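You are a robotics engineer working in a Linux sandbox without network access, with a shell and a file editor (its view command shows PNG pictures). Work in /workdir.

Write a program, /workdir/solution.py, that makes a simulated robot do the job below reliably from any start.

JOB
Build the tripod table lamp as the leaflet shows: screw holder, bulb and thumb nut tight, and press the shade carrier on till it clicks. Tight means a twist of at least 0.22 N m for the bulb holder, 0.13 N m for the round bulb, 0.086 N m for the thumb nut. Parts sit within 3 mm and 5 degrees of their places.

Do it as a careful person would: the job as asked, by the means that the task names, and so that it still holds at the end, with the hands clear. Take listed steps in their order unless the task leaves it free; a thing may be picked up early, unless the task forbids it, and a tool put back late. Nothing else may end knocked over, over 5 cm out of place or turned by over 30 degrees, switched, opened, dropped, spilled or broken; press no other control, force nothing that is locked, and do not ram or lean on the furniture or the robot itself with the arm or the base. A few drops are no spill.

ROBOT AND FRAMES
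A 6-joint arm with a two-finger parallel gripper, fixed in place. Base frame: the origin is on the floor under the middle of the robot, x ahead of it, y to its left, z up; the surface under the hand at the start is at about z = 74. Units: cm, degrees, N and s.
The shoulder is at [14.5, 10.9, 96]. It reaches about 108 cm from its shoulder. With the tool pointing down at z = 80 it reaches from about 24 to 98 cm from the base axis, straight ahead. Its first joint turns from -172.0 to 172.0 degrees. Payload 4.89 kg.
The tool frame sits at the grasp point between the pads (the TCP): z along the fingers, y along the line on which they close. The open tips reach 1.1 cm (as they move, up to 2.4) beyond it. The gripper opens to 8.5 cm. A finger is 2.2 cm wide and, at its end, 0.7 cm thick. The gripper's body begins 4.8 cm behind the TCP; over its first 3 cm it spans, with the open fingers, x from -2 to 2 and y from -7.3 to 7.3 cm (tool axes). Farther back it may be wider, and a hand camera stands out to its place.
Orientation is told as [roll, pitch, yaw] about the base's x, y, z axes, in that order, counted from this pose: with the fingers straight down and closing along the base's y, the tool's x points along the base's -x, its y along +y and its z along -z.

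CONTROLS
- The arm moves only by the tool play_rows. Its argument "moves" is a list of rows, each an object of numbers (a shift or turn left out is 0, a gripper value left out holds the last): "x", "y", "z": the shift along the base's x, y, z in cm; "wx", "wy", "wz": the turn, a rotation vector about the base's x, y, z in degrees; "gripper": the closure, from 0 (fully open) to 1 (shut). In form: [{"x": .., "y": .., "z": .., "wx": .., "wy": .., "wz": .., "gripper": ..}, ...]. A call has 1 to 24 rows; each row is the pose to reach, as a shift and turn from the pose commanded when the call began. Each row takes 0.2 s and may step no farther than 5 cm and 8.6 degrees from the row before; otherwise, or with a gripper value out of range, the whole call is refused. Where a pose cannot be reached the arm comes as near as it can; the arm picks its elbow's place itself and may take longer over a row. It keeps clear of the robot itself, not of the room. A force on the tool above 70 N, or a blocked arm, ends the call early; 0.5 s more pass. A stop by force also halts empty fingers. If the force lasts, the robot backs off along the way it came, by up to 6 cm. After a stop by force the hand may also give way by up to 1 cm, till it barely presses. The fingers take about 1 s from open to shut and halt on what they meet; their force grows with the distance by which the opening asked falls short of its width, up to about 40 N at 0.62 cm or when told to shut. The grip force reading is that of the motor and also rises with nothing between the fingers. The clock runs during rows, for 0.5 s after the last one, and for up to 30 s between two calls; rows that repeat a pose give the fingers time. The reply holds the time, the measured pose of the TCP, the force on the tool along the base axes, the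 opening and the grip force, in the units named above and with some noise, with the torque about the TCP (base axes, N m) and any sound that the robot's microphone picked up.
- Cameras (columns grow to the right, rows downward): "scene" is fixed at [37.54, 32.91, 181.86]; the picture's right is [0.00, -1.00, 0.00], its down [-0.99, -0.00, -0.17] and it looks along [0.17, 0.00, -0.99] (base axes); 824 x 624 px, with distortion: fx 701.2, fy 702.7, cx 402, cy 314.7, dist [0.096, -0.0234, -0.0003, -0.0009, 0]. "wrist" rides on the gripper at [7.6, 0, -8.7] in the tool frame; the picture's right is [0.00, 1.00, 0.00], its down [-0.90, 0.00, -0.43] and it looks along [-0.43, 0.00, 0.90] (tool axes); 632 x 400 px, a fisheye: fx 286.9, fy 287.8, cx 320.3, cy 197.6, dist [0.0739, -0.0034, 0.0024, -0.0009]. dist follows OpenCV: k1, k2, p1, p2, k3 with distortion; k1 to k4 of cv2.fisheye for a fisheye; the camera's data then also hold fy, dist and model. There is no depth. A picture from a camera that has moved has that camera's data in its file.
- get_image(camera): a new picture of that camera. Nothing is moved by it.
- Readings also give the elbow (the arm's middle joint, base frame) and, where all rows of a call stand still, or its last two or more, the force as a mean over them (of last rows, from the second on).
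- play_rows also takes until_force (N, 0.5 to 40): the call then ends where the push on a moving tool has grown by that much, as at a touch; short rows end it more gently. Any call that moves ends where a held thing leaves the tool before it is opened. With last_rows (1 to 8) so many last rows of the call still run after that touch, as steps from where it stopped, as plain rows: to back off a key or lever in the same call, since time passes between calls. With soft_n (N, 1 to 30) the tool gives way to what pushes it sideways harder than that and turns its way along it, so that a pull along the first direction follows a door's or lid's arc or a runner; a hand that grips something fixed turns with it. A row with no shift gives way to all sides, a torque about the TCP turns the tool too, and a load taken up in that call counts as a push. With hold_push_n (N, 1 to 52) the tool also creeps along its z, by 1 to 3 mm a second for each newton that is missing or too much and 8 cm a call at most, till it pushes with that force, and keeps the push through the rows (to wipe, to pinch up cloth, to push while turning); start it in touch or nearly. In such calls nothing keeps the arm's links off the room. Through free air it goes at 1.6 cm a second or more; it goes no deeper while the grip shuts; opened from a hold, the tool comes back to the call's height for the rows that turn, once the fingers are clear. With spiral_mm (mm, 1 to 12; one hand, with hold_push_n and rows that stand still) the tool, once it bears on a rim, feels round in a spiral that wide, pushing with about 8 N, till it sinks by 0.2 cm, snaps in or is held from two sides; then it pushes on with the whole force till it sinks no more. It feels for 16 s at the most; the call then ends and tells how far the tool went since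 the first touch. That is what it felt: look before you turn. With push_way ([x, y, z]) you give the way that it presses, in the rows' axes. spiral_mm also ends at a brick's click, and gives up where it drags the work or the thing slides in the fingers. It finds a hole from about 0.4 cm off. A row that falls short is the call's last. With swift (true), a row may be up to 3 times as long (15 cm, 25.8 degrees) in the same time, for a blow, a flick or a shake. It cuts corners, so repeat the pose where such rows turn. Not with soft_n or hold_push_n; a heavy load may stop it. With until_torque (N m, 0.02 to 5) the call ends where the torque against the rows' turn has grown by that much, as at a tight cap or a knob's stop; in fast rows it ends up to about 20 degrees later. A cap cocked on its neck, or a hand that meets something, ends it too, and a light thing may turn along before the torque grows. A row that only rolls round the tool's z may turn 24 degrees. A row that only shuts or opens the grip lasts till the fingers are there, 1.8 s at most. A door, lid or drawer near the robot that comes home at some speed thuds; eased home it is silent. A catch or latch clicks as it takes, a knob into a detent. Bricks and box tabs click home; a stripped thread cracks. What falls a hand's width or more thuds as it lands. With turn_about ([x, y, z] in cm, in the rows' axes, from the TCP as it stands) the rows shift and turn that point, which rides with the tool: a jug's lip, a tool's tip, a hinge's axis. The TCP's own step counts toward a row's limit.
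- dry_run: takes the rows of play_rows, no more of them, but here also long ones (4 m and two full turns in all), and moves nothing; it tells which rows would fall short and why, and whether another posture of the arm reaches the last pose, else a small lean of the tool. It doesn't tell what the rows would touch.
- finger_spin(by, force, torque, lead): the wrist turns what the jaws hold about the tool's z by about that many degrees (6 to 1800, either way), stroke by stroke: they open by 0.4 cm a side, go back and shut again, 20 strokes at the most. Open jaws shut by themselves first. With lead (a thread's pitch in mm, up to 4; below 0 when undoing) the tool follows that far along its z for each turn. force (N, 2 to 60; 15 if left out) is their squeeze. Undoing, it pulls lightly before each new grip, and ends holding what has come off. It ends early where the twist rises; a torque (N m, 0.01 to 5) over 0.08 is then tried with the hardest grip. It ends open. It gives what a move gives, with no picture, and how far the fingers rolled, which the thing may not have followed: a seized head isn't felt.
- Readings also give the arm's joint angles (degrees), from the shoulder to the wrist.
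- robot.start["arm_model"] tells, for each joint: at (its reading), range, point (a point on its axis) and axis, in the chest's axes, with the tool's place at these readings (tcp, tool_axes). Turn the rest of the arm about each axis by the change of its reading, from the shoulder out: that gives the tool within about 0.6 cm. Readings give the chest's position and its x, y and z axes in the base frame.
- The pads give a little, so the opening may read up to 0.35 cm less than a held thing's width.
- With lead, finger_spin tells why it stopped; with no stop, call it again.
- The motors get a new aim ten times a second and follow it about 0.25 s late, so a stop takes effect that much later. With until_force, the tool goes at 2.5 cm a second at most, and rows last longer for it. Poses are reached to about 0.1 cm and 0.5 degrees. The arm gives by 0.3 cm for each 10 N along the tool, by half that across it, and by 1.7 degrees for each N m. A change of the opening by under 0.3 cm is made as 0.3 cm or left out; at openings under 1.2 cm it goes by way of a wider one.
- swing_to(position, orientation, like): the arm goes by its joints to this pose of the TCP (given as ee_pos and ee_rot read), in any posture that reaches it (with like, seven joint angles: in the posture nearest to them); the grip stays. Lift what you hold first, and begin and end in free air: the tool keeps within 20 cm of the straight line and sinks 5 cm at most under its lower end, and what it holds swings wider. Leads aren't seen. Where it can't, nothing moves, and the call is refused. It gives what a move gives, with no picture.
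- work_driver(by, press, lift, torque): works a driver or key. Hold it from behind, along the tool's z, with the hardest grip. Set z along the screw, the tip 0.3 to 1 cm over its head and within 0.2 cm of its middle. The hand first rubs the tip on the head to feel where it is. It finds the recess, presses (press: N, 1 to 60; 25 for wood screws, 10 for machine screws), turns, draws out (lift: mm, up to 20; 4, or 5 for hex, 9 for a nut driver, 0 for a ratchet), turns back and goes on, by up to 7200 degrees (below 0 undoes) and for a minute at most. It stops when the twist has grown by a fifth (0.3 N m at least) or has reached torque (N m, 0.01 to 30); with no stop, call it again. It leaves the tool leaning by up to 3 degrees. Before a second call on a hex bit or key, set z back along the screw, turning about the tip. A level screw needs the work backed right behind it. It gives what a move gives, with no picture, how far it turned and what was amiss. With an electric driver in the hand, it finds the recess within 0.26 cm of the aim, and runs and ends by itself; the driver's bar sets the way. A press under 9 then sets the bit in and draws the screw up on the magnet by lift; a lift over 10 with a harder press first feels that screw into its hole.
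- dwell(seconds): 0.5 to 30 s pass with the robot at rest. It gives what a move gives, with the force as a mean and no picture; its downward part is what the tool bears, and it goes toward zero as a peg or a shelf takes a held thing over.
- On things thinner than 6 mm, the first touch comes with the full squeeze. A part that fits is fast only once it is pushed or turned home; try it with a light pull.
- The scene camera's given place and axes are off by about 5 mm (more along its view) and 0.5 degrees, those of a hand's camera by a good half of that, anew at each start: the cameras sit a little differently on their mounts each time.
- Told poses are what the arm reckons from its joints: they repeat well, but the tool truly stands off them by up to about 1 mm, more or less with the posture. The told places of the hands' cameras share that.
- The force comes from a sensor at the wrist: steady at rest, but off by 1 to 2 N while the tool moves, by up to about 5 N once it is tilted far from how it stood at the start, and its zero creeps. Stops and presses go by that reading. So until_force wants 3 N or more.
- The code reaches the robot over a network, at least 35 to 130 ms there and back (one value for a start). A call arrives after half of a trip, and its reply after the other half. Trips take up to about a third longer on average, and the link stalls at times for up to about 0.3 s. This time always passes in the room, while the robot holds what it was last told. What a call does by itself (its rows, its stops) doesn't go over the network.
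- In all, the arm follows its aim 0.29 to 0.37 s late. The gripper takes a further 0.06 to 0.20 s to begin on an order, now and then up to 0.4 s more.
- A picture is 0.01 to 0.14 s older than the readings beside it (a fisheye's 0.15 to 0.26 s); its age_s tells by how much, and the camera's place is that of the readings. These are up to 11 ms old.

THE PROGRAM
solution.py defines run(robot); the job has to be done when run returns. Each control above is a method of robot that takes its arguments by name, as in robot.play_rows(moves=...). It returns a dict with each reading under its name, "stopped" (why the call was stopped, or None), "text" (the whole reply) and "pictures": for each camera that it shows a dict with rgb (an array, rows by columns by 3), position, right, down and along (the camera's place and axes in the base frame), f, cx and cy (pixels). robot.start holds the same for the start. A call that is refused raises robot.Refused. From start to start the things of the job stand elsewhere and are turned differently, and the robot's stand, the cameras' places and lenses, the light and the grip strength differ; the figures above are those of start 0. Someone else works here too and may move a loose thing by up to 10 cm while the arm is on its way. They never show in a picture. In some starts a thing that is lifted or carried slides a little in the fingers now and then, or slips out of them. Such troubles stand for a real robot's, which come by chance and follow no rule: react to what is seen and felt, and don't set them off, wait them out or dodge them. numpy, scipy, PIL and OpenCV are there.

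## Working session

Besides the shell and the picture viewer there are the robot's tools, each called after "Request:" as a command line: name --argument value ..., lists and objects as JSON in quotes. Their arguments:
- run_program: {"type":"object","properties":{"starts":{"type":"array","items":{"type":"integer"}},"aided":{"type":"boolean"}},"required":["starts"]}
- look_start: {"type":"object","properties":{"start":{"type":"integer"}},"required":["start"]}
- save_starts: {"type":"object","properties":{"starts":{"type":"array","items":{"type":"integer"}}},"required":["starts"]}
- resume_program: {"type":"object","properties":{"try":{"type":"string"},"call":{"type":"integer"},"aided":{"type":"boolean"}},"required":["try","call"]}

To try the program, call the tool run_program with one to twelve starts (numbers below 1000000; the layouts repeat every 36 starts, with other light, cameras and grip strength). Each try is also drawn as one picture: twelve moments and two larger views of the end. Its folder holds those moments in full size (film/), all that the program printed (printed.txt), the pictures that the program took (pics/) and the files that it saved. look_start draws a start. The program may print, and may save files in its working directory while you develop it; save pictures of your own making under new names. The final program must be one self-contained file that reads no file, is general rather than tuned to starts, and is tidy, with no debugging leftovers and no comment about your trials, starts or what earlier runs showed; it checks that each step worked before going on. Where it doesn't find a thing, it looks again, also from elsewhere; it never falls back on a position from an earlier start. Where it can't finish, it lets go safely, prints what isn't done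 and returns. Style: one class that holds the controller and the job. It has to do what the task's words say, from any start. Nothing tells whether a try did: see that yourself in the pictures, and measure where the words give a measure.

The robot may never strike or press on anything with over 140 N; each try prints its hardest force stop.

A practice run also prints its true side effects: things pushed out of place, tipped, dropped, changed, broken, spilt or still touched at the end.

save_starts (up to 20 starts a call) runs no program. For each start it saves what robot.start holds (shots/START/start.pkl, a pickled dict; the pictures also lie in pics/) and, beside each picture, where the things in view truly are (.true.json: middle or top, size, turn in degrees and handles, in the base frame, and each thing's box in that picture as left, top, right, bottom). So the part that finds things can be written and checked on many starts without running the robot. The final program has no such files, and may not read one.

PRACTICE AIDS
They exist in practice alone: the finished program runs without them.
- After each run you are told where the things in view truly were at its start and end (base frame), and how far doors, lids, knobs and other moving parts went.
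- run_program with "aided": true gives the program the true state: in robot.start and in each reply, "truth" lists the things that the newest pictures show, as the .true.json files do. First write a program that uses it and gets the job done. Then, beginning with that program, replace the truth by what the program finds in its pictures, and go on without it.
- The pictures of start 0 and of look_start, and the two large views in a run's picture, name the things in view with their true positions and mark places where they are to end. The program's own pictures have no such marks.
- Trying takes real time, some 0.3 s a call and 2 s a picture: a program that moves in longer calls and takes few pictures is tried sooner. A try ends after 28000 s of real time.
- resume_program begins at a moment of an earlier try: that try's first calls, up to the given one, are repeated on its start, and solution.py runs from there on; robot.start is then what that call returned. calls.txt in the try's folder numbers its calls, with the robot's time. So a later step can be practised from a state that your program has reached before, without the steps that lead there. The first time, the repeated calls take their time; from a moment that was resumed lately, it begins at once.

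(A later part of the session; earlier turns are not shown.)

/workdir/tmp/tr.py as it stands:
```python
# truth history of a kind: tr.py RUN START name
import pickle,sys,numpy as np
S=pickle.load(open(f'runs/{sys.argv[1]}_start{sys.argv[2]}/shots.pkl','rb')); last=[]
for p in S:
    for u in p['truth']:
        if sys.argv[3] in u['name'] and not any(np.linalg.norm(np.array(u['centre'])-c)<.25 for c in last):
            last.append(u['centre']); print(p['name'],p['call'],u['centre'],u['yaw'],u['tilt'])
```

```bash
cd /workdir && ls runs/072_start131 runs/072_start131/film | head -60; python3 tmp/tr.py 072 131 shade | tail -6; python3 tmp/tr.py 072 131 carrier | tail -3; cat tmp/x_dev.py; cat tmp/off.py; cat src/b_shapes.py | head -150
```

```text
runs/072_start131:
calls.txt
ck_0.pkl
ck_129.pkl
ck_323.pkl
ck_367.pkl
ck_505.pkl
ck_585.pkl
ck_768.pkl
ck_831.pkl
ck_900.pkl
ck_971.pkl
film
film.png
log.txt
pics
printed.txt
shots.pkl
solution.py
state.pkl

runs/072_start131/film:
00_0s.png
01_74s.png
02_177s.png
03_292s.png
04_584s.png
05_909s.png
06_1254s.png
07_1772s.png
08_2450s.png
09_2863s.png
10_3369s.png
11_3843s.png
157 952 [56.0, 57.9, 96.2] 131.0 1
158 976 [56.0, 58.0, 95.4] 131.0 1
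159 992 [41.5, 79.7, 79.3] 131.0 0
190 1104 [59.1, 54.9, 96.3] 122.0 5
190 1104 [58.5, 55.8, 96.2] 129.0 9
191 1110 [56.4, 58.3, 95.4] 166.0 3
158 976 [56.0, 58.0, 95.4] 131.0 1
190 1104 [58.5, 55.8, 96.2] 129.0 9
191 1110 [56.4, 58.3, 95.5] 127.0 3


import pickle, time, traceback, resource
import builtins
LOG=open('log.txt','w')
def print(*a):
    builtins.print(*a,file=LOG,flush=True)
    if str(a[0]).startswith(('Trouble','Not done','The lamp','Traceback','real')): builtins.print(str(a[0])[-300:])
np.set_printoptions(precision=2,suppress=True,linewidth=170)
NAMES={'lamp foot':'foot','lamp leg':'leg','lamp hub':'hub','drum shade':'shade','bulb holder':'holder','round bulb':'bulb','shade carrier':'carrier','thumb nut':'nut','bulb stand':'stand'}
MID={'foot':8.1,'leg':0,'hub':1,'holder':1.78,'stand':1,'bulb':3.35,'carrier':5.98,'shade':5.29,'nut':1.2}
class Spy:
    def __init__(s,robot,dev): s.r=robot; s.dev=dev; s.start=robot.start; s.Refused=robot.Refused; s.n=0
    def __getattr__(s,k):
        f=getattr(s.r,k)
        def g(**kw):
            s.n+=1; r=f(**kw)
            if k=='get_image': s.dev.pic=r['pictures']['wrist']; s.dev.truth=r.get('truth') or []
            odd={a:(b[:60] if isinstance(b,str) and 'as much as was asked' in b else b) for a,b in r.items() if not a.startswith('stopped in') and a not in('text','t','ee_pos','ee_rot','wrist_force','ft_torque','finger_gap','grip_force','joint angles','elbow',"joints allow a turn about the tool's z of",'chest position','chest axes','pictures','truth','mean force') and b}
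            if odd and not (list(odd)==['stopped'] and 'until_force' in kw and 'left' not in odd['stopped']): print(f'      [{s.n}] {k} {odd} gap {r.get("finger_gap")}')
            return r
        return g
class Dev(LampBuilder):
    def __init__(s,robot):
        s.truth=[]; s.shots=[]; s.depth=0; s.t0=time.time(); super().__init__(Spy(robot,s))
    def err(s,t):
        c=[u for u in s.truth if NAMES.get(u['name'])==t['kind']]
        if not c: return ''
        p=apply(t['pose'],[0,0,MID[t['kind']]]); u=min(c,key=lambda u:np.linalg.norm(p-u['centre']))
        return f"err {p-u['centre']} tilt {angle(t['pose'][:3,2],Z):.1f}/{u['tilt']}"+(" yaw %.1f"%wrap(bearing(t['pose'][:3,0])-u['yaw']+90,120) if t['kind']=='foot' else ' yaw %.1f'%wrap(bearing(t['pose'][:3,0])-u['yaw']+150,120) if t['kind']=='shade' else '')
    def log(s,*a): s.mute or print('  '*s.depth+f'[{s.robot.n} {s.reply["t"]:.0f}s]',*a)
    def state(s):
        idx=lambda t:[i for i,u in enumerate(s.things) if u is t][0]
        return dict(things=[dict(t) for t in s.things],built=[idx(t) for t in s.built],held=idx(s.held) if s.held else None,hold=dict(s.hold) if s.hold else None,mount=s.mount,colour=s.colour,calibrated=s.calibrated,level=s.level)
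    def look(s):
        v=super().look(); p=dict(s.pic); p.update(tool=s.tool,gap=s.gap,truth=s.truth,name=str(len(s.shots)),call=s.robot.n,state=s.state()); s.shots.append(p); v['name']=p['name']; return v
    def chart(s,views,g=()):
        super().chart(views,g); s.charted=(s.field.astype(np.float16),s.table)
    def refit(s,t,views,*a,**k):
        old=t['pose']; ok=super().refit(t,views,*a,**k); g=[t]+s.built*(t['kind']=='foot')
        s.log('refit',t['kind'],[v['name'] for v in views],'OK' if ok else 'NO','%.2f'%score(g,views,s.things),'moved',difference(old,t['pose']),s.err(t)); return ok
    def find_turn(s,f,v,k):
        old=f['pose']; s.mute=1; r=super().find_turn(f,v,k); s.mute=0; s.log('find_turn',f['kind'],r,'%.2f'%score(s.group(f),v,s.things),difference(old,f['pose']),s.err(f)); return r
    mute=0
    def measure_hold(s,view):
        old=s.hold['pose']; a=agreement(s.held,view,s.others(s.held)); super().measure_hold(view)
        s.log('hold',s.held['kind'],view['name'],'%.2f -> %.2f (%d)'%(a[0],*agreement(s.held,view,s.others(s.held))),'in tool',difference(inverse(old),inverse(s.hold['pose'])),s.err(s.held))
    def follow(s,poses,**o):
        try:
            r=super().follow(poses,**o)
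            if not r and o.get('until_force') in (5,6): s.log('stop, left',difference(s.tool,poses[-1]),'F',s.reply['wrist_force'],'T',s.reply['ft_torque'],'z %.2f'%s.tool[2,3])
            return r
        except RuntimeError:
            s.log('short, left',difference(s.tool,poses[-1]),'q',s.joints,'F',s.reply['wrist_force'],'T',s.reply['ft_torque'],s.reply['stopped']); raise
    def feel(s,way,force=4):
        a=s.tool; n=s.robot.n; r=super().feel(way,force); s.log('sink %.2f of %.2f'%((s.tool[:3,3]-a[:3,3])@unit(way),np.linalg.norm(way)),r,'z %.2f'%tip(s.held or part('',s.tool))[2],'calls',s.robot.n-n,'F',s.reply['wrist_force']); return r
    def stand_up(s,place):
        h=s.hold['pose']; c,a,b=leading_corner(place,s.hold); A=np.array([a,b,Z]); o=A@(leading_corner(s.held['pose'],s.hold)[0]-c); super().stand_up(place); s.log('stand_up corner',o,'pivot %.1f'%difference(inverse(h),inverse(s.hold['pose']))[4],'F',A@s.reply['wrist_force'])
    def measure_tip(s,view,rise):
        old=tip(s.held); a=agreement(s.held,view,s.others(s.held)); super().measure_tip(view,rise)
        s.log('tip rise %.2f'%rise,view['name'],'%.2f -> %.2f (%d)'%(a[0],*agreement(s.held,view,s.others(s.held))),'moved',tip(s.held)-old,s.err(s.held))
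    def twist_felt(s,n):
        m=super().twist_felt(n); s.log('twist %.3f q6 %.0f'%(m,s.joints[5]),'F',s.reply['wrist_force']); return m
    def attempt(s,step):
        if s.skip: s.skip-=1; return True
        s.stepno+=1
        pickle.dump(dict(s.state(),charted=getattr(s,'charted',None),stepno=s.stepno-1),open('ck_%d.pkl'%s.robot.n,'wb')); return super().attempt(step)
    skip=stepno=0
    def restore(s,f):
        S=pickle.load(open(f,'rb')); s.things=S['things']; s.built=[s.things[i] for i in S['built']]; s.held=None if S['held'] is None else s.things[S['held']]
        for k in ('hold','mount','colour','calibrated','level','charted'): setattr(s,k,S[k])
        s.field,s.table=S['charted'][0].astype(float),S['charted'][1]; s.skip=s.stepno=S['stepno']; s.surveys=1
    def centre_on(s,t,place):
        a=s.tool; super().centre_on(t,place); s.log('centre',difference(a,s.tool))
    def pick(s,t,hold,lift=4.0):
        s.log('pick',t['kind'],t['pose'][:3,3].round(),'cost %.2f'%hold['cost'],'q',arm_joints(s.arm,t['pose']@hold['pose']).round()); super().pick(t,hold,lift); s.log('held gap',s.gap,'F',s.reply['wrist_force'])
    def report(s):
        for t in s.things: print('    ',t['kind'],centre(t),s.err(t))
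        print('     mount',difference(frame(),s.mount))
    def save(s):
        pickle.dump(s.shots,open('shots.pkl','wb')); pickle.dump(dict(s.state(),charted=getattr(s,'charted',None),arm=s.arm,tool=s.tool,joints=s.joints,gap=s.gap),open('state.pkl','wb'))
def traced(name):
    def f(s,*a,**k):
        s.log(name,*[x['kind'] if isinstance(x,dict) and 'kind' in x else x for x in a if isinstance(x,(str,float)) or isinstance(x,dict) and 'kind' in x]); s.depth+=1
        try:
            r=getattr(LampBuilder,name)(s,*a,**k)
            if name=='survey': s.report()
            return r
        finally: s.depth-=1
    setattr(Dev,name,f)
for n in 'survey calibrate relay fit_leg choose_site fit screw tighten line_up press carry_foot set_down withdraw insert straighten clear_round search'.split(): traced(n)
def run(robot):
    d=Dev(robot)
    try: MAIN(d)
    except Exception: print(traceback.format_exc())
    finally: d.save(); print('real %.0f s cpu %.0f s mem %d MB'%(time.time()-d.t0,time.process_time(),resource.getrusage(0).ru_maxrss/1024))
def MAIN(d): d.build()
def restore_shot(d,run,ck,i):
    d.restore(f'/workdir/runs/{run}/ck_{ck}.pkl'); S=pickle.load(open(f'/workdir/runs/{run}/shots.pkl','rb'))[i]['state']
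    d.things=S['things']; d.built=[d.things[j] for j in S['built']]; d.held=None if S['held'] is None else d.things[S['held']]; d.hold=S['hold']
def troubled(d):
    f=d.fit; n=[0]
    def g(k):
        n[0]+=1
        if n[0]==1: raise RuntimeError('resumed')
        return f(k)
    d.fit=g
# offline builder restored from a shot's state
exec(open('tmp/t_sim.py').read().split("if __name__")[0])
def shot(run,start,i,S={}):
    if (run,start) not in S: S[run,start]=pickle.load(open(f'runs/{run}_start{start}/shots.pkl','rb'))
    p=S[run,start][i]; st=p['state']; v=make_view(p,p['tool'],p['gap']); v['name']=p['name']; v['truth']=p['truth']; L=S[run,start][-1]['state']; aim(v,L['mount']); develop(v,L['colour']); return v,st
def at(run,start,i):
    v,st=shot(run,start,i); F=pickle.load(open(f'runs/{run}_start{start}/state.pkl','rb')); s=Sim(start%36); s.arm=F['arm']
    s.things=[dict(t) for t in st['things']]; s.built=[s.things[j] for j in st['built']]; s.held=None if st['held'] is None else s.things[st['held']]; s.hold=st['hold']
    s.field,s.table=F['charted'][0].astype(float),F['charted'][1]; s.tool=v['tool']; s.joints=arm_joints(s.arm,s.tool); s.gap=v['gap']; return s,v
# ---------------------------------------------------------------- the parts
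# A shape is a list of pieces (kind, surface, data). Round parts stand on their origin, z up.
# A surface weighs the two picture channels, lightness and warmth, in which its outline shows.

WOOD, BRASS, WHITE, BLUE = (0.2, 0.8), (0.3, 0.8), (1.3, 0.4), (0.4, 0.8)
WOOD_ON_WOOD, CLOTH, HOLE, STEEL = (1.0, 0.8), (1.0, 1.6), (1.0, 0.0), None

SOCKET_RADIUS, SOCKET_FLOOR, FOOT_TOP, ROD_TOP = 5.4, 1.0, 2.4, 16.2
LEG_HALF, LEG_OFFSET, LEG_KINK, LEG_WIDTH, LEG_THICK = 6.6, 1.98, 4.91, 0.65, 0.7
GLOBE_HEIGHT, GLOBE_RADIUS, STAND_FLOOR = 4.75, 1.95, 0.4
SADDLE_TOP, STUD_TOP, BOSS_BOTTOM, BOSS_TOP = 9.71, 11.95, 9.14, 10.58


def lathe(surface, *outline):
    """A round piece; its outline (radius, height) runs anticlockwise."""
    return "lathe", surface, np.array(outline, float)


def tube(surface, inner, outer, low, high):
    return lathe(surface, (inner, low), (outer, low), (outer, high), (inner, high))


def disc(surface, radius, height, low_bevel, high_bevel):
    return lathe(surface, (0, 0), (radius - low_bevel, 0), (radius, low_bevel), (radius, height - high_bevel),
                 (radius - high_bevel, height), (0, height))


def wire(surface, a, b, radius):
    return "wire", surface, np.array([[*a, radius], [*b, radius]], float)


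def round_hole(radius, height):
    return "mark", HOLE, np.array([heading(a) * radius + Z * height for a in range(0, 360, 20)])


def socket_hole(degrees):
    corners = [(SOCKET_RADIUS + 0.66 * i, 0.76 * j, FOOT_TOP) for i, j in ((1, 1), (-1, 1), (-1, -1), (1, -1))]
    return "mark", HOLE, np.array(corners) @ turn(Z, degrees).T


def leg_piece():
    half = np.array([(LEG_OFFSET - LEG_WIDTH, -LEG_KINK), (LEG_OFFSET - LEG_WIDTH, -LEG_HALF),
                     (LEG_OFFSET + LEG_WIDTH, -LEG_HALF), (LEG_OFFSET + LEG_WIDTH, -LEG_KINK)])
    return "prism", WOOD, np.vstack([half, -half])


def globe_outline():
    arc = np.radians(np.arange(-25, 90, 11.5))
    return [*zip(GLOBE_RADIUS * np.cos(arc), GLOBE_HEIGHT + GLOBE_RADIUS * np.sin(arc)),
            (0, GLOBE_HEIGHT + GLOBE_RADIUS)]


SHAPES = {
    "foot": [disc(WOOD, 7.51, FOOT_TOP, 0.13, 0.2), tube(STEEL, 0, 0.68, FOOT_TOP, 14.2), tube(STEEL, 0, 0.49, 14.2, ROD_TOP),
             socket_hole(0), socket_hole(120), socket_hole(240)],
    "leg": [leg_piece()],
    "hub": [disc(WOOD, 2.85, 2.0, 0.1, 0.19), round_hole(0.51, 2.0)],
    "holder": [lathe(WHITE, (0, 0), (2.77, 0), (2.8, 0.4), (2.22, 0.4), (2.22, 2.88), (2.13, 2.88), (2.13, 3.58), (0, 3.58)),
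               round_hole(0.75, 3.5), round_hole(0.45, 0)],
    "stand": [tube(BLUE, 0, 2.4, 0, 2.0), round_hole(0.8, 2.0)],
    "bulb": [lathe(WHITE, (0, 1.48), (1.05, 1.48), (1.21, 2.7), (1.51, 3.46), *globe_outline()), tube(STEEL, 0, 0.55, 0, 1.48)],
    "carrier": [tube(BRASS, 2.33, 2.68, 0, 1.17), tube(BRASS, 0, 1.07, 8.95, SADDLE_TOP),
                tube(BRASS, 0, 0.26, SADDLE_TOP, STUD_TOP),
                *(wire(BRASS, (2.64 * s, 0, 1.17), (2.64 * s, 0, 7.9), 0.19) for s in (1, -1)),
                *(wire(BRASS, (2.64 * s, 0, 7.9), (s, 0, 9.27), 0.19) for s in (1, -1))],
    "shade": [tube(BRASS, 0, 1.18, BOSS_BOTTOM, BOSS_TOP), round_hole(0.31, BOSS_TOP), tube(CLOTH, 8.54, 8.85, 0, 10.03),
              *(wire(BRASS, heading(a) * 1.3 + Z * 9.5, heading(a) * 8.3 + Z * 9.5, 0.17) for a in (0, 120, 240))],
    "nut": [lathe(BRASS, (0, 0), (0.9, 0), (0.92, 0.25), (1.3, 0.42), (1.3, 1.73), (1.13, 1.97), (0.53, 2.3), (0, 2.4)),
            round_hole(0.29, 0)],
}

# How a part can rest on the table: its pose there, and the turn after which it looks the same.
UPRIGHT = frame()
RESTS = {
    "foot": [(UPRIGHT, 0)],
    "leg": [(frame(turn(X, 90 * s), Z * 0.73), 180) for s in (1, -1)],
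    "hub": [(UPRIGHT, 0)],
    "holder": [(UPRIGHT, 0)],
    "stand": [(UPRIGHT, 0)],
    "bulb": [(frame(turn(Y, 73.5), Z * 0.53), 360)],
    "carrier": [*((frame(turn(Y, 101) @ turn(Z, 90 + roll), Z * 2.9), 360) for roll in (14, -14)),
                (frame(turn(Y, 90), Z * 2.75), 360), (UPRIGHT, 180)],
    "shade": [(UPRIGHT, 120)],
    "nut": [(UPRIGHT, 0)],
}

# How else it may lie after a fall: on its side, then on its head.
UPSETS = {
    "leg": [(frame(turn(Y, -71), Z * 0.89), 360)],
    "hub": [(frame(turn(Y, 90), Z * 2.85), 360), (frame(turn(Y, 180), Z * 2.0), 0)],
    "holder": [(frame(turn(Y, 102), Z * 2.82), 360), (frame(turn(Y, 180), Z * 3.58), 0)],
    "shade": [(frame(turn(Y, 90), Z * 8.85), 360), (frame(turn(Y, 180), Z * BOSS_TOP), 120)],
    "nut": [(frame(turn(Y, 90), Z * 1.3), 360), (frame(turn(Y, 141), Z * 2.23), 360), (frame(turn(Y, 180), Z * 2.4), 0)],
}


def polygon_distance(corners, points):
    """Signed distance of points in a plane from a polygon."""
    edge = np.roll(corners, -1, 0) - corners
    u, v = points[:, :1] - corners[:, 0], points[:, 1:] - corners[:, 1]
    t = np.clip((u * edge[:, 0] + v * edge[:, 1]) / (edge ** 2).sum(1), 0, 1)
    nearest = np.sqrt(((u - t * edge[:, 0]) ** 2 + (v - t * edge[:, 1]) ** 2).min(1))
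    crossed = ((v >= 0) != (v >= edge[:, 1])) & ((u * edge[:, 1] < v * edge[:, 0]) == (edge[:, 1] > 0))
    return np.where(crossed.sum(1) % 2, -nearest, nearest)


def shape_distance(shape, points):
    """Signed distance of points, given in the shape's own frame."""
    nearest = np.full(len(points), np.inf)
    for kind, _, data in shape:
        if kind == "lathe":
            d = polygon_distance(data, np.c_[np.hypot(points[:, 0], points[:, 1]), points[:, 2]])
        elif kind == "prism":
            a, b = polygon_distance(data, points[:, ::2]), abs(points[:, 1]) - LEG_THICK
            d = np.hypot(np.maximum(a, 0), np.maximum(b, 0)) + np.minimum(np.maximum(a, b), 0)
        elif kind == "wire":
            p, run = points - data[0, :3], data[1, :3] - data[0, :3]
            d = np.linalg.norm(p - np.outer(np.clip(p @ run / (run @ run), 0, 1), run), axis=1) - data[0, 3]
        else:
            continue
        nearest = np.minimum(nearest, d)
    return nearest


@functools.lru_cache(maxsize=None)
def part_box(kind):
    """Middle and half size of the box round a part."""
    corners = []
    for piece, _, data in SHAPES[kind]:
        for side in (1, -1):
            if piece == "lathe":
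                corners += [(side * r, side * r, z) for r, z in data]
            elif piece == "prism":
                corners += [(x, side * LEG_THICK, z) for x, z in data]
            elif piece == "wire":
                corners += [end[:3] + side * end[3] for end in data]
    low, high = np.min(corners, 0), np.max(corners, 0)
    return (high + low) / 2, (high - low) / 2 + 0.15


@functools.lru_cache(maxsize=None)
def part_spheres(kind):
    """Spheres that cover a part, in its own frame."""
    middle, half = part_box(kind)
    step = max(0.7, np.median(half) / 6)
    axes = [m + step * np.arange(-(h // step) - 1, h // step + 1.5) for m, h in zip(middle, half)]
    cells = np.stack(np.meshgrid(*axes), -1).reshape(-1, 3)
    outside = np.maximum(shape_distance(SHAPES[kind], cells), 0)
    return np.c_[cells, 0.65 * step - 0.7 * outside][outside < 0.45 * step]
```

View /workdir/runs/072_start131/film/09_2863s.png

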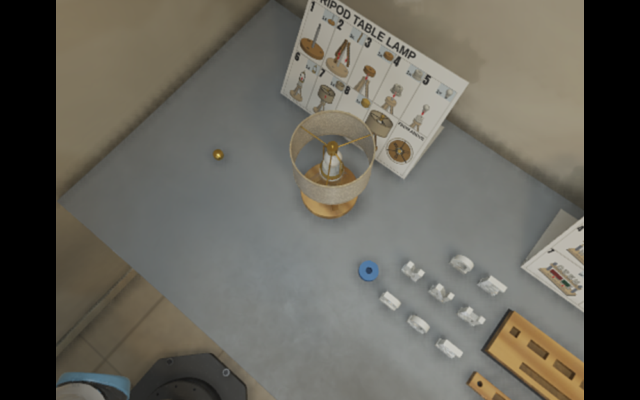

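```bash
cd /workdir && sed -n 150,268p src/b_shapes.py; cat src/a_base.py; grep -n "^\[988\|^\[1061" -A22 runs/072_start131/log.txt | cut -c1-200 | tail -50
```

```text
def part(kind, pose):
    return dict(kind=kind, pose=pose)


def lies(thing):
    return thing["pose"][2, 2] < 0.9


def upset(thing):
    """Whether a round part has to be turned over before it can be fitted."""
    return thing["kind"] in ("hub", "holder", "shade", "nut") and thing["pose"][2, 2] < 0.7


def next_rests(thing):
    """The rests of an upset part that are a quarter turn nearer to upright."""
    return UPSETS[thing["kind"]][:1] if thing["pose"][2, 2] < -0.7 else RESTS[thing["kind"]]


def twins(kind):
    """Turns after which a part rests as before."""
    axis, step = {"leg": (Y, 180), "carrier": (Z, 180)}.get(kind, (Z, 20))
    return [frame(turn(axis, degrees)) for degrees in range(0, 360, step)]


def resting(kind, rest, yaw, spot):
    """A part in one of its rests, turned by `yaw`, with its middle over a spot on the table."""
    return part(kind, frame(turn(Z, yaw), spot) @ shifted(rest, -centre(part(kind, rest)) * [1, 1, 0]))


def settled(thing, rests, level):
    """A part as it lies when tipped, the shortest way, into one of these rests."""
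    kind, pose = thing["kind"], thing["pose"]
    rest = max((rest @ twin for rest, _ in rests for twin in twins(kind)), key=lambda rest: rest[2, :3] @ pose[2, :3])
    spin = pose[:3, :3] @ rest[:3, :3].T
    return resting(kind, rest, bearing([spin[0, 0] + spin[1, 1], spin[1, 0] - spin[0, 1]]), [*centre(thing)[:2], level])


def centre(thing):
    return apply(thing["pose"], part_box(thing["kind"])[0])


def tip(thing):
    """The middle of an upright part's lower end."""
    end = np.sign(thing["pose"][2, 2]) * np.array([LEG_OFFSET, 0, -LEG_HALF])
    return apply(thing["pose"], end * (thing["kind"] == "leg"))


def placed_spheres(thing):
    spheres = part_spheres(thing["kind"])
    return np.c_[apply(thing["pose"], spheres[:, :3]), spheres[:, 3]]


def part_distance(thing, points, within):
    """Distance of points from a part; beyond `within` it is only a lower bound."""
    middle, half = part_box(thing["kind"])
    local = apply(inverse(thing["pose"]), points)
    d = np.linalg.norm(np.maximum(abs(local - middle) - half, 0), axis=1)
    near = d <= within
    if near.any():
        d[near] = shape_distance(SHAPES[thing["kind"]], local[near])
    return d


def lathe_contour(outline, eye, step):
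    """Points and tangents of a round piece's silhouette."""
    radius, towards = max(np.hypot(*eye[:2]), 1e-6), np.arctan2(eye[1], eye[0])
    edges = unit(np.roll(outline, -1, 0) - outline)
    normals = edges[:, ::-1] * [1, -1]
    for i, (corner, normal, before) in enumerate(zip(outline, normals, np.roll(normals, 1, 0))):
        if normal[0] > 0.05:
            r, z = spaced(corner, outline[(i + 1) % len(outline)], step).T
            cosine = (r - normal[1] * (eye[2] - z) / normal[0]) / radius
            r, z, cosine = (v[abs(cosine) < 0.97] for v in (r, z, cosine))
            for around in (towards + np.arccos(cosine), towards - np.arccos(cosine)):
                out = np.c_[np.cos(around), np.sin(around), 0 * around]
                points = out * r[:, None] + Z * z[:, None]
                yield points, np.cross(out * normal[0] + Z * normal[1], points - eye)
        if corner[0] > 0.2 and before[0] * normal[1] > before[1] * normal[0]:
            around = np.linspace(0, 2 * np.pi, max(12, int(6.3 * corner[0] / step)), endpoint=False)
            sight = np.c_[radius * np.cos(around - towards) - corner[0], np.full(len(around), eye[2] - corner[1])]
            around = around[(sight @ normal) * (sight @ before) < 0]
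            yield (np.c_[corner[0] * np.cos(around), corner[0] * np.sin(around), np.full(len(around), corner[1])],
                   np.c_[-np.sin(around), np.cos(around), 0 * around])


def piece_contour(kind, data, eye, step):
    """Points and tangents of the lines that a piece shows to an eye."""
    if kind == "lathe":
        yield from lathe_contour(data, eye, step)
    elif kind == "wire":
        run = data[1, :3] - data[0, :3]
        points = spaced(data[0, :3], data[1, :3], 1.5 * step)
        for side in (1, -1):
            yield points + side * data[0, 3] * unit(np.cross(run, points - eye)), points * 0 + run
    else:
        corners = data if kind == "mark" else np.insert(data, 1, 0, axis=1)
        for a, b in zip(corners, np.roll(corners, -1, 0)):
            trim = unit(b - a) * min(0.15, 0.2 * np.linalg.norm(b - a))
            points = spaced(a + trim, b - trim, step)
            if kind == "mark":
                yield points, points * 0 + b - a
                continue
            for side in (1, -1):
                if (side * eye[1] > LEG_THICK) != ((eye - a) @ np.cross(Y, b - a) > 0):
                    yield points + side * LEG_THICK * Y, points * 0 + b - a


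def contour(thing, eye):
    """Points, tangents and channel weights of a part's outline, in its own frame."""
    step = max(0.15, np.linalg.norm(eye - centre(thing)) / 130)
    eye = apply(inverse(thing["pose"]), eye)
    rows = np.vstack([np.c_[points, unit(tangents), np.tile(thing.get("surface", surface), (len(points), 1))]
                      for kind, surface, data in SHAPES[thing["kind"]] if surface
                      for points, tangents in piece_contour(kind, data, eye, step)])
    return rows[:, :3], rows[:, 3:6], rows[:, 6:]


import functools
import itertools
from types import SimpleNamespace

import cv2
import numpy as np
from scipy import ndimage
from scipy.sparse import csgraph
from scipy.spatial import KDTree
from scipy.spatial.distance import cdist
from scipy.spatial.transform import Rotation

X, Y, Z = np.eye(3)
TOOL_DOWN = np.diag([-1.0, 1.0, -1.0])


def remembered(function):
    """Keeps a function's results for arguments that are numbers or arrays."""
    results = {}

    def wrapper(*arguments):
        key = tuple((np.round(argument, 3) + 0.0).tobytes() for argument in arguments)
        if key not in results:
            results[key] = function(*arguments)
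        return results[key]
    return wrapper


# ---------------------------------------------------------------- geometry

def unit(v):
    v = np.asarray(v, float)
    return v / np.maximum(np.linalg.norm(v, axis=-1, keepdims=True), 1e-12)


def turn(axis, degrees):
    """Rotation matrix about an axis."""
    return cv2.Rodrigues(unit(axis) * np.radians(degrees))[0]


def frame(rot=np.eye(3), pos=(0, 0, 0)):
    """4 x 4 pose from a rotation matrix and a position."""
    pose = np.eye(4)
    pose[:3, :3], pose[:3, 3] = rot, pos
    return pose


def inverse(pose):
    return np.linalg.inv(pose)


def apply(pose, points):
    return np.asarray(points, float) @ pose[:3, :3].T + pose[:3, 3]


def shifted(pose, by):
    return frame(pose[:3, :3], pose[:3, 3] + by)


def twist(six):
    """Pose from a shift in cm and a rotation vector in degrees."""
    return frame(cv2.Rodrigues(np.radians(np.asarray(six[3:], float)))[0], six[:3])


def difference(start, end):
    """Shift and rotation vector, along the base axes, that lead from one pose to another."""
    rot = Rotation.from_matrix(end[:3, :3] @ start[:3, :3].T)
    return np.r_[end[:3, 3] - start[:3, 3], rot.as_rotvec(degrees=True)]


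def alike(a, b, distance, degrees):
    way = difference(a, b)
    return np.linalg.norm(way[:3]) < distance and np.linalg.norm(way[3:]) < degrees


def moved(pose, six):
    return frame(twist(six)[:3, :3] @ pose[:3, :3], pose[:3, 3] + six[:3])


def heading(degrees):
    return np.array([np.cos(np.radians(degrees)), np.sin(np.radians(degrees)), 0.0])


def bearing(v):
    return np.degrees(np.arctan2(v[1], v[0]))


def angle(a, b):
    return np.degrees(np.arccos(np.clip(unit(a) @ unit(b), -1, 1)))


def wrap(degrees, period=360.0):
    return (degrees + period / 2) % period - period / 2


def spaced(a, b, step):
    """Evenly spaced points on a segment, its ends left out."""
    a, b = np.asarray(a, float), np.asarray(b, float)
    n = max(1, int(round(np.linalg.norm(b - a) / step)))
    return a + np.outer((np.arange(n) + 0.5) / n, b - a)


314:[988 2185s] survey
315-  [1035 2288s] refit foot ['169', '168', '167', '170', '159'] OK 0.69 moved [ 0.12  0.08 -0.02  0.    0.    0.  ] err [-0.04  0.05 -0.05] tilt 0.0/0 yaw -0.8
316-  [1035 2288s] refit stand ['166', '167', '168', '160', '161'] OK 0.88 moved [-0.05  0.03  0.    0.    0.    0.  ] 
317-  [1035 2288s] refit nut ['171', '170', '169', '159', '172'] OK 0.79 moved [-0.05  0.01  0.    0.    0.    0.  ] err [-0.04 -0.03  0.  ] tilt 0.0/0
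318-  [1035 2288s] search
319-     foot [56.06 58.05 82.05] err [-0.04  0.05 -0.05] tilt 0.0/0 yaw -0.8
320-     leg [56.72 54.7  81.55] err [ 0.02 -0.   -0.05] tilt 0.0/180
321-     holder [56.06 58.05 90.74] err [-0.04  0.05 -0.07] tilt 0.0/0
322-     stand [63.71 36.36 75.  ] 
323-     bulb [56.06 58.05 94.35] err [-0.04  0.05 -0.05] tilt 0.0/0
324-     carrier [56.06 58.05 95.33] err [ 0.06  0.05 -0.07] tilt 0.0/1
325-     nut [28.16 70.87 75.2 ] err [-0.04 -0.03  0.  ] tilt 0.0/0
326-     leg [52.82 59.16 81.55] err [-0.08  0.06 -0.05] tilt 0.0/179
327-     leg [58.63 60.31 81.55] err [ 0.03  0.01 -0.05] tilt 0.0/180
328-     hub [56.06 58.05 87.95] err [-0.04  0.05 -0.05] tilt 0.0/0
329-     shade [41.56 79.71 79.29] err [ 0.06  0.01 -0.01] tilt 0.0/0 yaw 0.3
330-     mount [ 0.06  0.26  0.08  0.03 -0.08  0.  ]
331-[1047 2332s] fit shade
332-  [1047 2332s] insert shade
333-    [1047 2332s] pick shade [42. 80. 74.] cost 0.00 q [57. 62. 36. 98. 90. 16.]
334-    [1052 2360s] refit shade ['177'] OK 0.83 moved [-0.01  0.02  0.    0.    0.    0.03] err [ 0.06  0.03 -0.01] tilt 0.0/0 yaw 0.3
335-    [1059 2370s] held gap 2.4 F [0.6, -0.1, -1.6]
336-      [1060] play_rows {'stopped': 'stopped in row 14: the held thing left the tool; the commanded pose is now the measured one'} gap 0.0
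--
339:[1061 2375s] survey
340-  [1101 2456s] refit foot ['186', '179', '178', '188', '184'] OK 0.41 moved [ 0.03  0.04  0.07  0.    0.   -0.  ] err [-0.01  0.1   0.02] tilt 0.0/0 yaw -0.8
341-  [1101 2456s] refit stand ['186', '185', '184', '179', '180'] OK 0.89 moved [0.04 0.   0.   0.   0.   0.  ] 
342-  [1101 2456s] refit nut ['188', '187', '178', '179', '186'] OK 0.79 moved [0.03 0.03 0.   0.   0.   0.  ] err [-0.01 -0.    0.  ] tilt 0.0/0
343-  [1101 2456s] search
344-     foot [56.09 58.1  82.12] err [-0.41 -0.    0.02] tilt 0.0/0 yaw 2.2
345-     leg [56.76 54.74 81.62] err [-0.24  0.04  0.02] tilt 0.0/180
346-     holder [56.09 58.1  90.81] err [-0.41 -0.   -0.  ] tilt 0.0/0
347-     stand [63.74 36.36 75.  ] 
348-     bulb [56.09 58.1  94.42] err [-0.41 -0.    0.02] tilt 0.0/0
349-     carrier [56.09 58.1  95.39] err [-0.31 -0.2  -0.1 ] tilt 0.0/3
350-     nut [28.19 70.9  75.2 ] err [-0.01 -0.    0.  ] tilt 0.0/0
351-     leg [52.85 59.2  81.62] err [-0.55 -0.2   0.02] tilt 0.0/179
352-     leg [58.66 60.35 81.62] err [-0.54  0.15  0.02] tilt 0.0/180
353-     hub [56.09 58.1  88.02] err [-0.51  0.1   0.02] tilt 0.0/0
354-     mount [ 0.06  0.26  0.08  0.03 -0.08  0.  ]
355-[1119 2555s] fit shade
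356-Trouble: the shade wasn't found.
357-[1120 2579s] survey
358-  [1163 2673s] refit foot ['205', '204', '203', '196', '206'] OK 0.33 moved [0.44 0.03 0.   0.   0.   0.  ] err [0.03 0.03 0.02] tilt 0.0/0 yaw 2.2
359-  [1163 2673s] refit stand ['202', '203', '197', '204', '196'] OK 0.89 moved [-0.03 -0.02  0.    0.    0.    0.  ] 
360-  [1163 2673s] refit nut ['207', '206', '205', '195', '196'] OK 0.78 moved [-0.03 -0.02  0.    0.    0.    0.  ] err [-0.03 -0.02  0.  ] tilt 0.0/0
361-  [1163 2673s] search
```

```bash
cd /workdir && ls runs/044_start23 runs/044_start23/film; python3 tmp/tr.py 044 23 shade | tail -5; python3 tmp/tr.py 044 23 foot | tail -2; cat tmp/tr.py; cat tmp/x_drop2.py; grep -h -B4 "slipped out" runs/0[4-7]*/log.txt | grep -c "held thing left"; grep -h "Trouble: the .* slipped" runs/0[4-7]*/log.txt | sort | uniq -c
```

```text
runs/044_start23:
calls.txt
ck_0.pkl
ck_102.pkl
ck_211.pkl
ck_378.pkl
ck_450.pkl
ck_517.pkl
ck_583.pkl
ck_61.pkl
ck_670.pkl
ck_716.pkl
film
film.png
log.txt
pics
printed.txt
shots.pkl
solution.py
state.pkl

runs/044_start23/film:
00_0s.png
01_38s.png
02_97s.png
03_172s.png
04_273s.png
05_401s.png
06_622s.png
07_856s.png
08_1108s.png
09_1362s.png
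10_1680s.png
11_1911s.png
102 756 [56.7, 41.3, 104.8] -170.0 20
103 759 [35.5, 58.4, 104.9] -146.0 20
104 762 [18.7, 64.1, 104.8] 67.0 19
105 765 [9.2, 65.3, 104.9] -122.0 20
106 770 [50.5, 63.5, 80.7] 142.0 10
0 3 [46.5, 68.4, 82.1] -102.0 0
75 450 [48.0, 63.9, 82.1] 148.0 0
# truth history of a kind: tr.py RUN START name
import pickle,sys,numpy as np
S=pickle.load(open(f'runs/{sys.argv[1]}_start{sys.argv[2]}/shots.pkl','rb')); last=[]
for p in S:
    for u in p['truth']:
        if sys.argv[3] in u['name'] and not any(np.linalg.norm(np.array(u['centre'])-c)<.25 for c in last):
            last.append(u['centre']); print(p['name'],p['call'],u['centre'],u['yaw'],u['tilt'])
class Dropper(Dev):
    def __init__(s,robot):
        super().__init__(robot); s.rng=np.random.default_rng(int(np.asarray(robot.start['pictures']['wrist']['rgb']).sum()))
        s.drops={k:int(s.rng.integers(3)) if k=='leg' else int(s.rng.integers(2)) if k=='bulb' else 0 for k in ['shade',*s.rng.choice(KINDS,NDROP,replace=False)]}; s.armed=False; print('drops',s.drops)
    def pick(s,t,hold,lift=4.0):
        super().pick(t,hold,lift); k=t['kind']
        if k in s.drops:
            s.armed=s.drops[k]==0; s.drops[k]-=1
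    def go(s,goal):
        if not(s.armed and s.held): return super().go(goal)
        s.armed=False; path=s.route(goal)
        if path is None: raise RuntimeError('no free way')
        k=int((s.rng.uniform(.3,.8) if s.held['kind']=='shade' else s.rng.uniform()**1.7*0.8)*len(path))
        if k: s.follow(path[:k])
        P=[p for a,b in zip([s.tool]+path[k:k+3],path[k:k+3]) for p in straight(a,b,4.5)]; g=float(np.clip(1-(s.hold['width']+1.5)/8.5,0,1))
        s.log('DROP',s.held['kind'],k,len(path),centre(s.held))
        s.read(s.robot.play_rows(moves=[dict(zip(ROW_KEYS,map(float,difference(s.tool,p))),gripper=g) for p in P+P[-1:]]))
        s.set_gap(s.hold['width']+2.5); s.pause(); t,s.held=s.held,None; s.lose(t,'was dropped')
def run(robot):
    d=Dropper(robot)
    try: MAIN(d)
    except Exception: print(traceback.format_exc())
    finally: d.save(); print('real %.0f s cpu %.0f s mem %d MB'%(time.time()-d.t0,time.process_time(),resource.getrusage(0).ru_maxrss/1024))
KINDS=['leg','hub','holder','bulb','carrier','nut']; NDROP=2
104
      1 Trouble: the bulb slipped out of the fingers.
      6 Trouble: the carrier slipped out of the fingers.
      1 Trouble: the foot slipped out of the fingers.
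      3 Trouble: the holder slipped out of the fingers.
      2 Trouble: the hub slipped out of the fingers.
     18 Trouble: the leg slipped out of the fingers.
     18 Trouble: the nut slipped out of the fingers.
     14 Trouble: the shade slipped out of the fingers.
```

```bash
cd /workdir && cat src/d_arm.py | sed -n 1,161p
```

```text
# ---------------------------------------------------------------- arm and clearance

BODY_CORNER, BODY_RADIUS, SELF_MARGIN = (14.0, -6.5), 20.0, 3.0


def arm_layout(start):
    """Link lengths and joint ranges, read from the arm's own description."""
    model = start["arm_model"]
    point = np.array(model["point"]) + start["chest position"]
    tcp = np.array(model["tcp"]) + start["chest position"]
    side = heading(model["at"][0] + 90)
    flat = point - np.outer((point - point[0]) @ side, side)
    return dict(
        base=point[0],
        upper=np.linalg.norm(flat[3] - flat[1]),
        fore=np.linalg.norm(flat[4] - flat[3]),
        link=np.linalg.norm(flat[6] - flat[5] + np.array(model["axis"][6]) * ((flat[5] - flat[6]) @ model["axis"][6])),
        hand=(tcp - point[5]) @ model["axis"][6],
        offset=(point[5] - point[0]) @ side,
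        limits=np.delete(np.array(model["range"]), 2, axis=0))


def arm_chain(arm, q):
    """Tool pose at these joint angles, and the corner points of the arm."""
    out, side = heading(q[0]), heading(q[0] + 90)
    a, b, c, d = np.radians([q[1], q[1] + q[2], q[1] + q[2] - q[3], q[4]])
    elbow = arm["base"] + arm["upper"] * (np.sin(a) * out + np.cos(a) * Z)
    first = elbow + arm["fore"] * (np.sin(b) * out + np.cos(b) * Z)
    link = np.cos(c) * out - np.sin(c) * Z
    second = first + arm["offset"] * side
    third = second + arm["link"] * link
    z = np.cos(d) * side - np.sin(d) * (np.sin(c) * out + np.cos(c) * Z)
    x = turn(z, q[5]) @ -link
    tool = frame(np.column_stack([x, np.cross(z, x), z]), third + arm["hand"] * z)
    return tool, (elbow, first, second, third)


def arm_joints(arm, tool):
    """Joint angles for a tool pose, elbow up and well within all limits, or None."""
    z = tool[:3, 2]
    third = tool[:3, 3] - arm["hand"] * z - arm["base"]
    radius = np.hypot(*third[:2])
    if radius < 1.7 * arm["offset"]:
        return None
    q1 = bearing(third) - np.degrees(np.arcsin(arm["offset"] / radius))
    out, side = heading(q1), heading(q1 + 90)
    pitch = np.arctan2(-z @ out, -z[2])
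    link = np.cos(pitch) * out - np.sin(pitch) * Z
    first = third - arm["link"] * link
    reach, rise, a, b = first @ out, first[2], arm["upper"], arm["fore"]
    bend = (reach ** 2 + rise ** 2 - a * a - b * b) / (2 * a * b)
    if not np.cos(np.radians(160)) < bend < np.cos(np.radians(14)):
        return None
    q3 = np.arccos(bend)
    q2 = np.arctan2(reach, rise) - np.arctan2(b * np.sin(q3), a + b * bend)
    q6 = np.arctan2(np.cross(-link, tool[:3, 0]) @ z, -link @ tool[:3, 0])
    q = np.r_[q1, np.degrees([q2, q3, q2 + q3 - pitch, np.arccos(np.clip(z @ side, -1, 1)), q6])]
    inside = np.all(q > arm["limits"][:, 0] + 3) and np.all(q < arm["limits"][:, 1] - 3)
    return q if inside and 15 < q[4] < 143 else None


def finger_reach(gap):
    """How far the finger tips stand beyond the TCP at this opening."""
    return 1.1 + 5.75 * (np.sqrt(1 - ((gap / 2 - 0.57) / 5.75) ** 2) - 0.765)


def beads(a, b, radius, step=None):
    """A row of spheres (x, y, z, radius) that covers a capsule."""
    n = int(np.ceil(np.linalg.norm(np.subtract(b, a)) / (step or radius))) + 1
    return np.c_[np.linspace(a, b, n), np.full(n, radius)]


@functools.lru_cache(maxsize=None)
def hand_spheres(gap):
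    """Spheres that fill the hand, in the tool frame."""
    end, half = finger_reach(gap), gap / 2
    swing = np.radians(40) - np.arcsin((half - 0.57) / 5.75)
    crank = (3.06 + 3.15 * np.cos(swing) + 0.38 * np.sin(swing), -8.35 + 3.15 * np.sin(swing) - 0.38 * np.cos(swing))
    knuckle, hinge = (half + 2.55, end - 5.1), (half + 0.75, end - 4.45)
    links = [((half + 0.38, end - 0.33), (half + 0.38, end - 3.75), 0.38, (-0.77, 0, 0.77)),
             ((half + 0.75, end - 3.5), knuckle, 0.55, (-0.55, 0.55)),
             (knuckle, crank, 0.6, (-0.8, 0.8)),
             (crank, (3.06, -8.35), 0.7, (0,)),
             (hinge, (1.32, -7.75), 0.6, (-1.35, 0, 1.35))]
    rows = [beads((x, s * a[0], a[1]), (x, s * b[0], b[1]), radius, 0.7)
            for a, b, radius, offsets in links for x in offsets for s in (-1, 1)]
    rows += [beads((0, -1.8, -7.0), (0, 1.8, -7.0), 2.1), beads((0, 0, -10.5), (0, 0, -20), 4.1, 2),
             beads((3, 0, -12), (6.5, 0, -10.7), 1.0), beads((8.2, 0, -10), (8.2, 0, -10), 2.3)]
    rows += [beads((x, y, -8.6), (x, y, -11.2), 1.2) for x in (-4.2, -5.5) for y in (-0.7, 0.7)]
    return np.vstack(rows)


def robot_spheres(arm, q, gap, load=None):
    """Spheres that fill the arm, the hand and its load, and how much nearer the robot may come to itself."""
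    tool, (elbow, first, second, third) = arm_chain(arm, q)
    side = second - first
    hand = hand_spheres(round(gap, 1))
    hand = hand if load is None else np.vstack([hand, load])
    hand = np.c_[apply(tool, hand[:, :3]), hand[:, 3]]
    links = np.vstack([beads(arm["base"] + side, elbow + side, 6.0), beads(elbow, first, 5.0)])
    leeway = min((cdist(hand[:, :3], links[:, :3]) - links[:, 3] - hand[:, 3:]).min() - SELF_MARGIN,
                 *((end[:2] - BODY_CORNER).max() for end in (elbow, elbow + side)),
                 *(np.hypot(*(joint - arm["base"])[:2]) - BODY_RADIUS for joint in (first, second, third)))
    return np.vstack([hand, links[4:], beads(first - 0.22 * side, first + 0.22 * side, 7.0, 3), beads(first, second, 5.0, 3),
                      beads(second - 0.2 * (third - second), third, 4.7, 3),
                      beads(third - 2 * tool[:3, 2], third + 4 * tool[:3, 2], 4.7, 3)]), leeway


def straight(start, end, step):
    """Poses along a straight line, no more than `step` cm and 7 degrees apart."""
    way = difference(start, end)
    n = int(max(np.linalg.norm(way[:3]) / step, np.linalg.norm(way[3:]) / 7)) + 1
    return [moved(start, way * (i + 1) / n) for i in range(n)]


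def joint_distance(a, b):
    """The most, in cm, that the tool can travel between two sets of joint angles."""
    return abs(b - a) @ [1.7, 1.5, 1.1, 0.6, 0.6, 0.4]


def joint_steps(a, b):
    """Joint angles from a to b in steps that move the tool by less than a row may."""
    return np.linspace(a, b, int(joint_distance(a, b) / 4) + 2)[1:]


def cheapest_path(lengths, surcharge):
    """Nodes on the cheapest way from node 0 to node 1; a link's surcharge is worked out only when it is wanted."""
    priced = set()
    while True:
        total, before = csgraph.dijkstra(lengths, indices=0, return_predecessors=True)
        if total[1] == np.inf:
            return None
        path = [1]
        while path[0]:
            path.insert(0, before[path[0]])
        links = list(zip(path, path[1:]))
        unpriced = [link for link in links[-1:] + links if link not in priced]
        if not unpriced:
            return path
        priced.add(unpriced[0])
        lengths[unpriced[0]] += surcharge(*unpriced[0])


def thinned(start, poses):
    """Leaves out the poses that a row of at most 4 cm and 7 degrees can pass over."""
    kept = [start]
    for pose, following in zip(poses, poses[1:]):
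        if not alike(kept[-1], following, 4, 6.9):
            kept.append(pose)
    return kept[1:] + poses[-1:]


def backed(tool, distance):
    return shifted(tool, -distance * tool[:3, 2])


def leaning(azimuth, tilt, roll=0):
    """Orientation of a tool that points down, leant towards an azimuth, then rolled."""
    return turn(Z, azimuth) @ turn(Y, -tilt) @ turn(Z, roll) @ TOOL_DOWN
```

View /workdir/runs/044_start23/film.png

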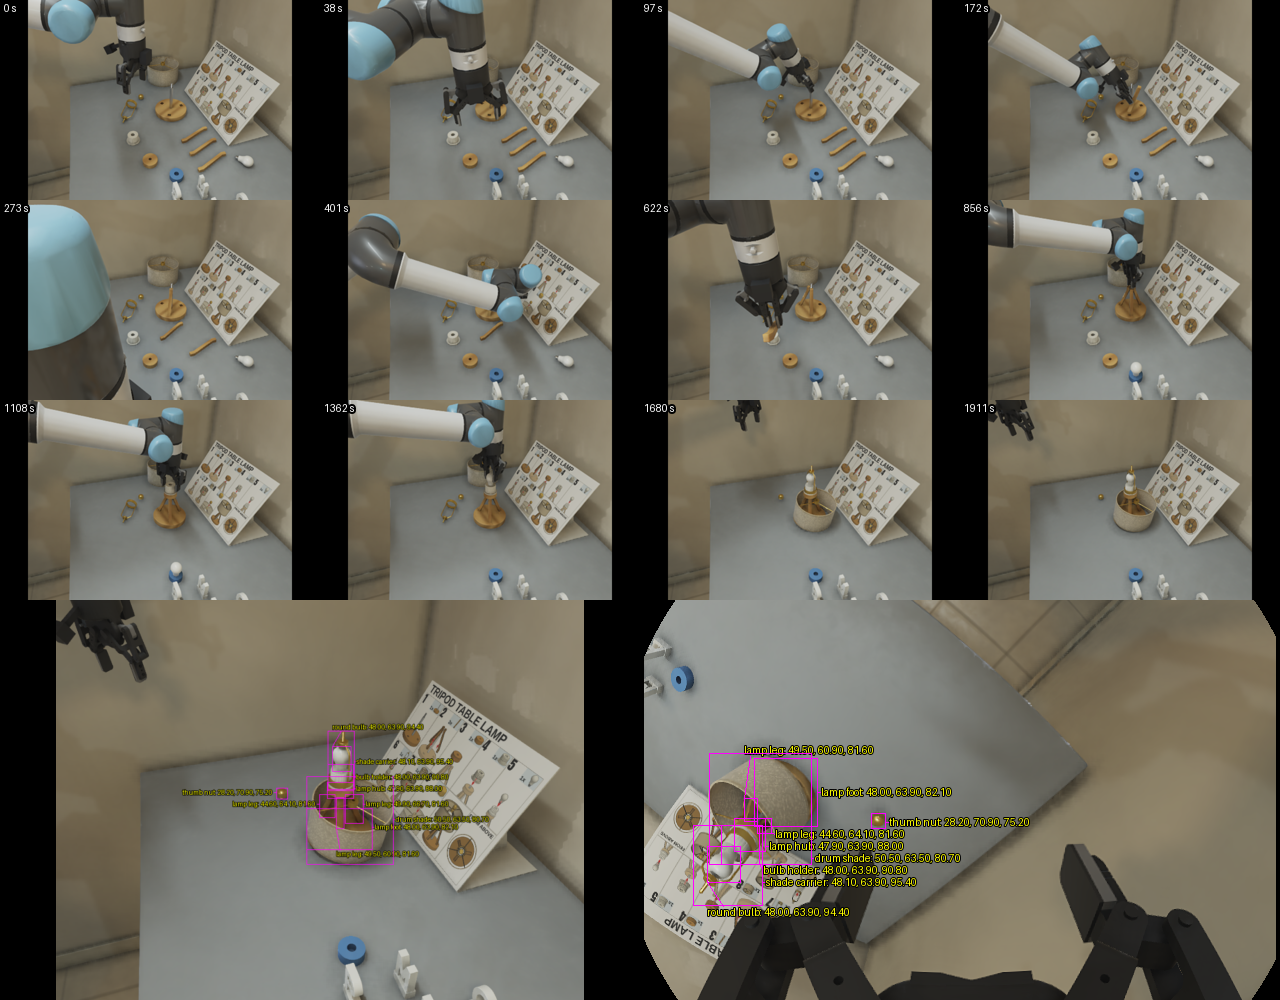

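```bash
cd /workdir; grep -n "fit shade" -A14 runs/071_start121/log.txt | cut -c1-200 | head -40; cat tmp/x_r.py; head -3 runs/071_start121/calls.txt; ls runs/071_start121
```

```text
5:  [68 135s] refit shade ['17', '19', '14', '18', '16'] OK 0.82 moved [ 0.02 -0.01  0.    0.    0.    0.05] err [ 0.01  0.1  -0.01] tilt 0.0/0 yaw -0.4
6-     foot [18.5  58.75 82.05] err [-0.    0.05 -0.05] tilt 0.0/0 yaw -0.2
7-     shade [26.81 80.1  79.29] err [ 0.01  0.1  -0.01] tilt 0.0/0 yaw -0.4
8-     leg [49.76 58.45 74.73] err [0.06 0.15 0.03] tilt 90.0/90
9-     leg [56.59 54.57 74.73] err [0.09 0.07 0.03] tilt 90.0/90
10-     leg [39.13 58.28 74.73] err [0.03 0.08 0.03] tilt 90.0/90
11-     hub [34.22 66.54 75.  ] err [0.02 0.04 0.  ] tilt 0.0/0
12-     holder [39.62 31.65 75.79] err [-0.08  0.05 -0.02] tilt 0.0/0
13-     stand [46.32 40.   75.  ] err [0.02 0.   0.  ] tilt 0.0/0
14-     bulb [30.01 37.09 75.52] err [ 0.01 -0.01  0.02] tilt 72.7/73
15-     carrier [ 6.39 71.41 75.76] err [-0.1   0.11 -0.04] tilt 101.0/101
16-     nut [ 9.23 88.36 75.2 ] err [0.03 0.06 0.  ] tilt 0.0/0
17-     mount [-0.11  0.28 -0.41 -0.19  0.17 -0.11]
18-[68 135s] fit_leg
19-  [68 135s] insert leg
--
98:  [345 690s] refit shade ['52', '51', '41', '54', '49'] OK 0.73 moved [-0.    0.    0.    0.    0.   -0.16] err [ 0.01  0.11 -0.01] tilt 0.0/0 yaw -0.6
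99-  [345 690s] refit holder ['42', '41', '48', '49', '43'] OK 0.77 moved [ 0.04 -0.02  0.    0.    0.    0.  ] err [-0.04  0.02 -0.02] tilt 0.0/0
100-  [345 690s] refit stand ['48', '49', '42', '41', '50'] OK 0.83 moved [-0.12 -0.01  0.    0.    0.    0.  ] 
101-  [345 690s] refit bulb ['48', '49', '42', '41', '50'] OK 0.85 moved [-0.24 -0.    0.    0.    0.    0.  ] err [ 0.02  0.03 -0.05] tilt 0.0/0
102-  [345 690s] refit carrier ['52', '53', '54', '51', '42'] OK 0.70 moved [ 0.11 -0.08  0.09  0.3   0.41  0.29] err [-0.01  0.07  0.01] tilt 101.2/101
103-  [345 690s] refit nut ['53', '52', '54', '51', '41'] OK 0.80 moved [0.01 0.04 0.   0.   0.   0.  ] err [0.03 0.1  0.  ] tilt 0.0/0
104-  [345 690s] search
105-     foot [17.96 50.01 82.06] err [-0.04  0.01 -0.04] tilt 0.0/0 yaw 0.2
106-     shade [26.81 80.11 79.29] err [ 0.01  0.11 -0.01] tilt 0.0/0 yaw -0.6
107-     leg [20.38 47.6  81.56] err [-0.02 -0.   -0.04] tilt 180.0/0
108-     leg [14.66 49.11 81.56] err [-0.04 -0.09 -0.04] tilt 0.0/180
109-     leg [18.83 53.32 81.56] err [ 0.03  0.02 -0.04] tilt 180.0/0
110-     holder [39.66 31.62 75.79] err [-0.04  0.02 -0.02] tilt 0.0/0
111-     stand [46.13 40.02 75.  ] err [0.03 0.02 0.  ] tilt 0.0/0
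112-     bulb [46.02 40.03 77.75] err [ 0.02  0.03 -0.05] tilt 0.0/0
--
195:[653 1371s] fit shade
196-  [653 1371s] insert shade
197-    [653 1371s] pick shade [27. 80. 74.] cost 0.00 q [ 66.  53.  53. 106.  90. -18.]
198:    [657 1377s] refit shade ['79'] OK 0.83 moved [-0.02 -0.05  0.    0.    0.    0.17] err [-0.02  0.06 -0.01] tilt 0.0/0 yaw -0.4
199-    [664 1388s] held gap 2.4 F [0.3, -0.5, -1.4]
200-      [665] play_rows {'stopped': 'stopped in row 5: the held thing left the tool; the commanded pose is now the measured one', 'heard': 'thud'} gap 0.0
201-    [665 1389s] short, left [ -7.48 -24.43  10.97  -2.34   1.49 -26.04] q [ 65.1  36.7  56.6  96.   89.7 -15.9] F [0.2, -0.7, -0.6] T [0.13, 0.03, -0.01] stopped in row 5: the held thing left the 
202-Trouble: the shade slipped out of the fingers.
def MAIN(d):
    restore_shot(d,'070_start98',0,12); d.one('shade')['lost']=True; d.fallen.add('shade'); d.rise(); d.survey(); d.one('shade')['lost']=True; d.survey()
1 3.3 s play_rows
2 4.4 s dwell
3 4.4 s get_image
calls.txt
ck_0.pkl
ck_111.pkl
ck_153.pkl
ck_195.pkl
ck_249.pkl
ck_424.pkl
ck_488.pkl
ck_562.pkl
ck_653.pkl
ck_68.pkl
ck_757.pkl
film
film.png
log.txt
pics
printed.txt
shots.pkl
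solution.py
state.pkl
```

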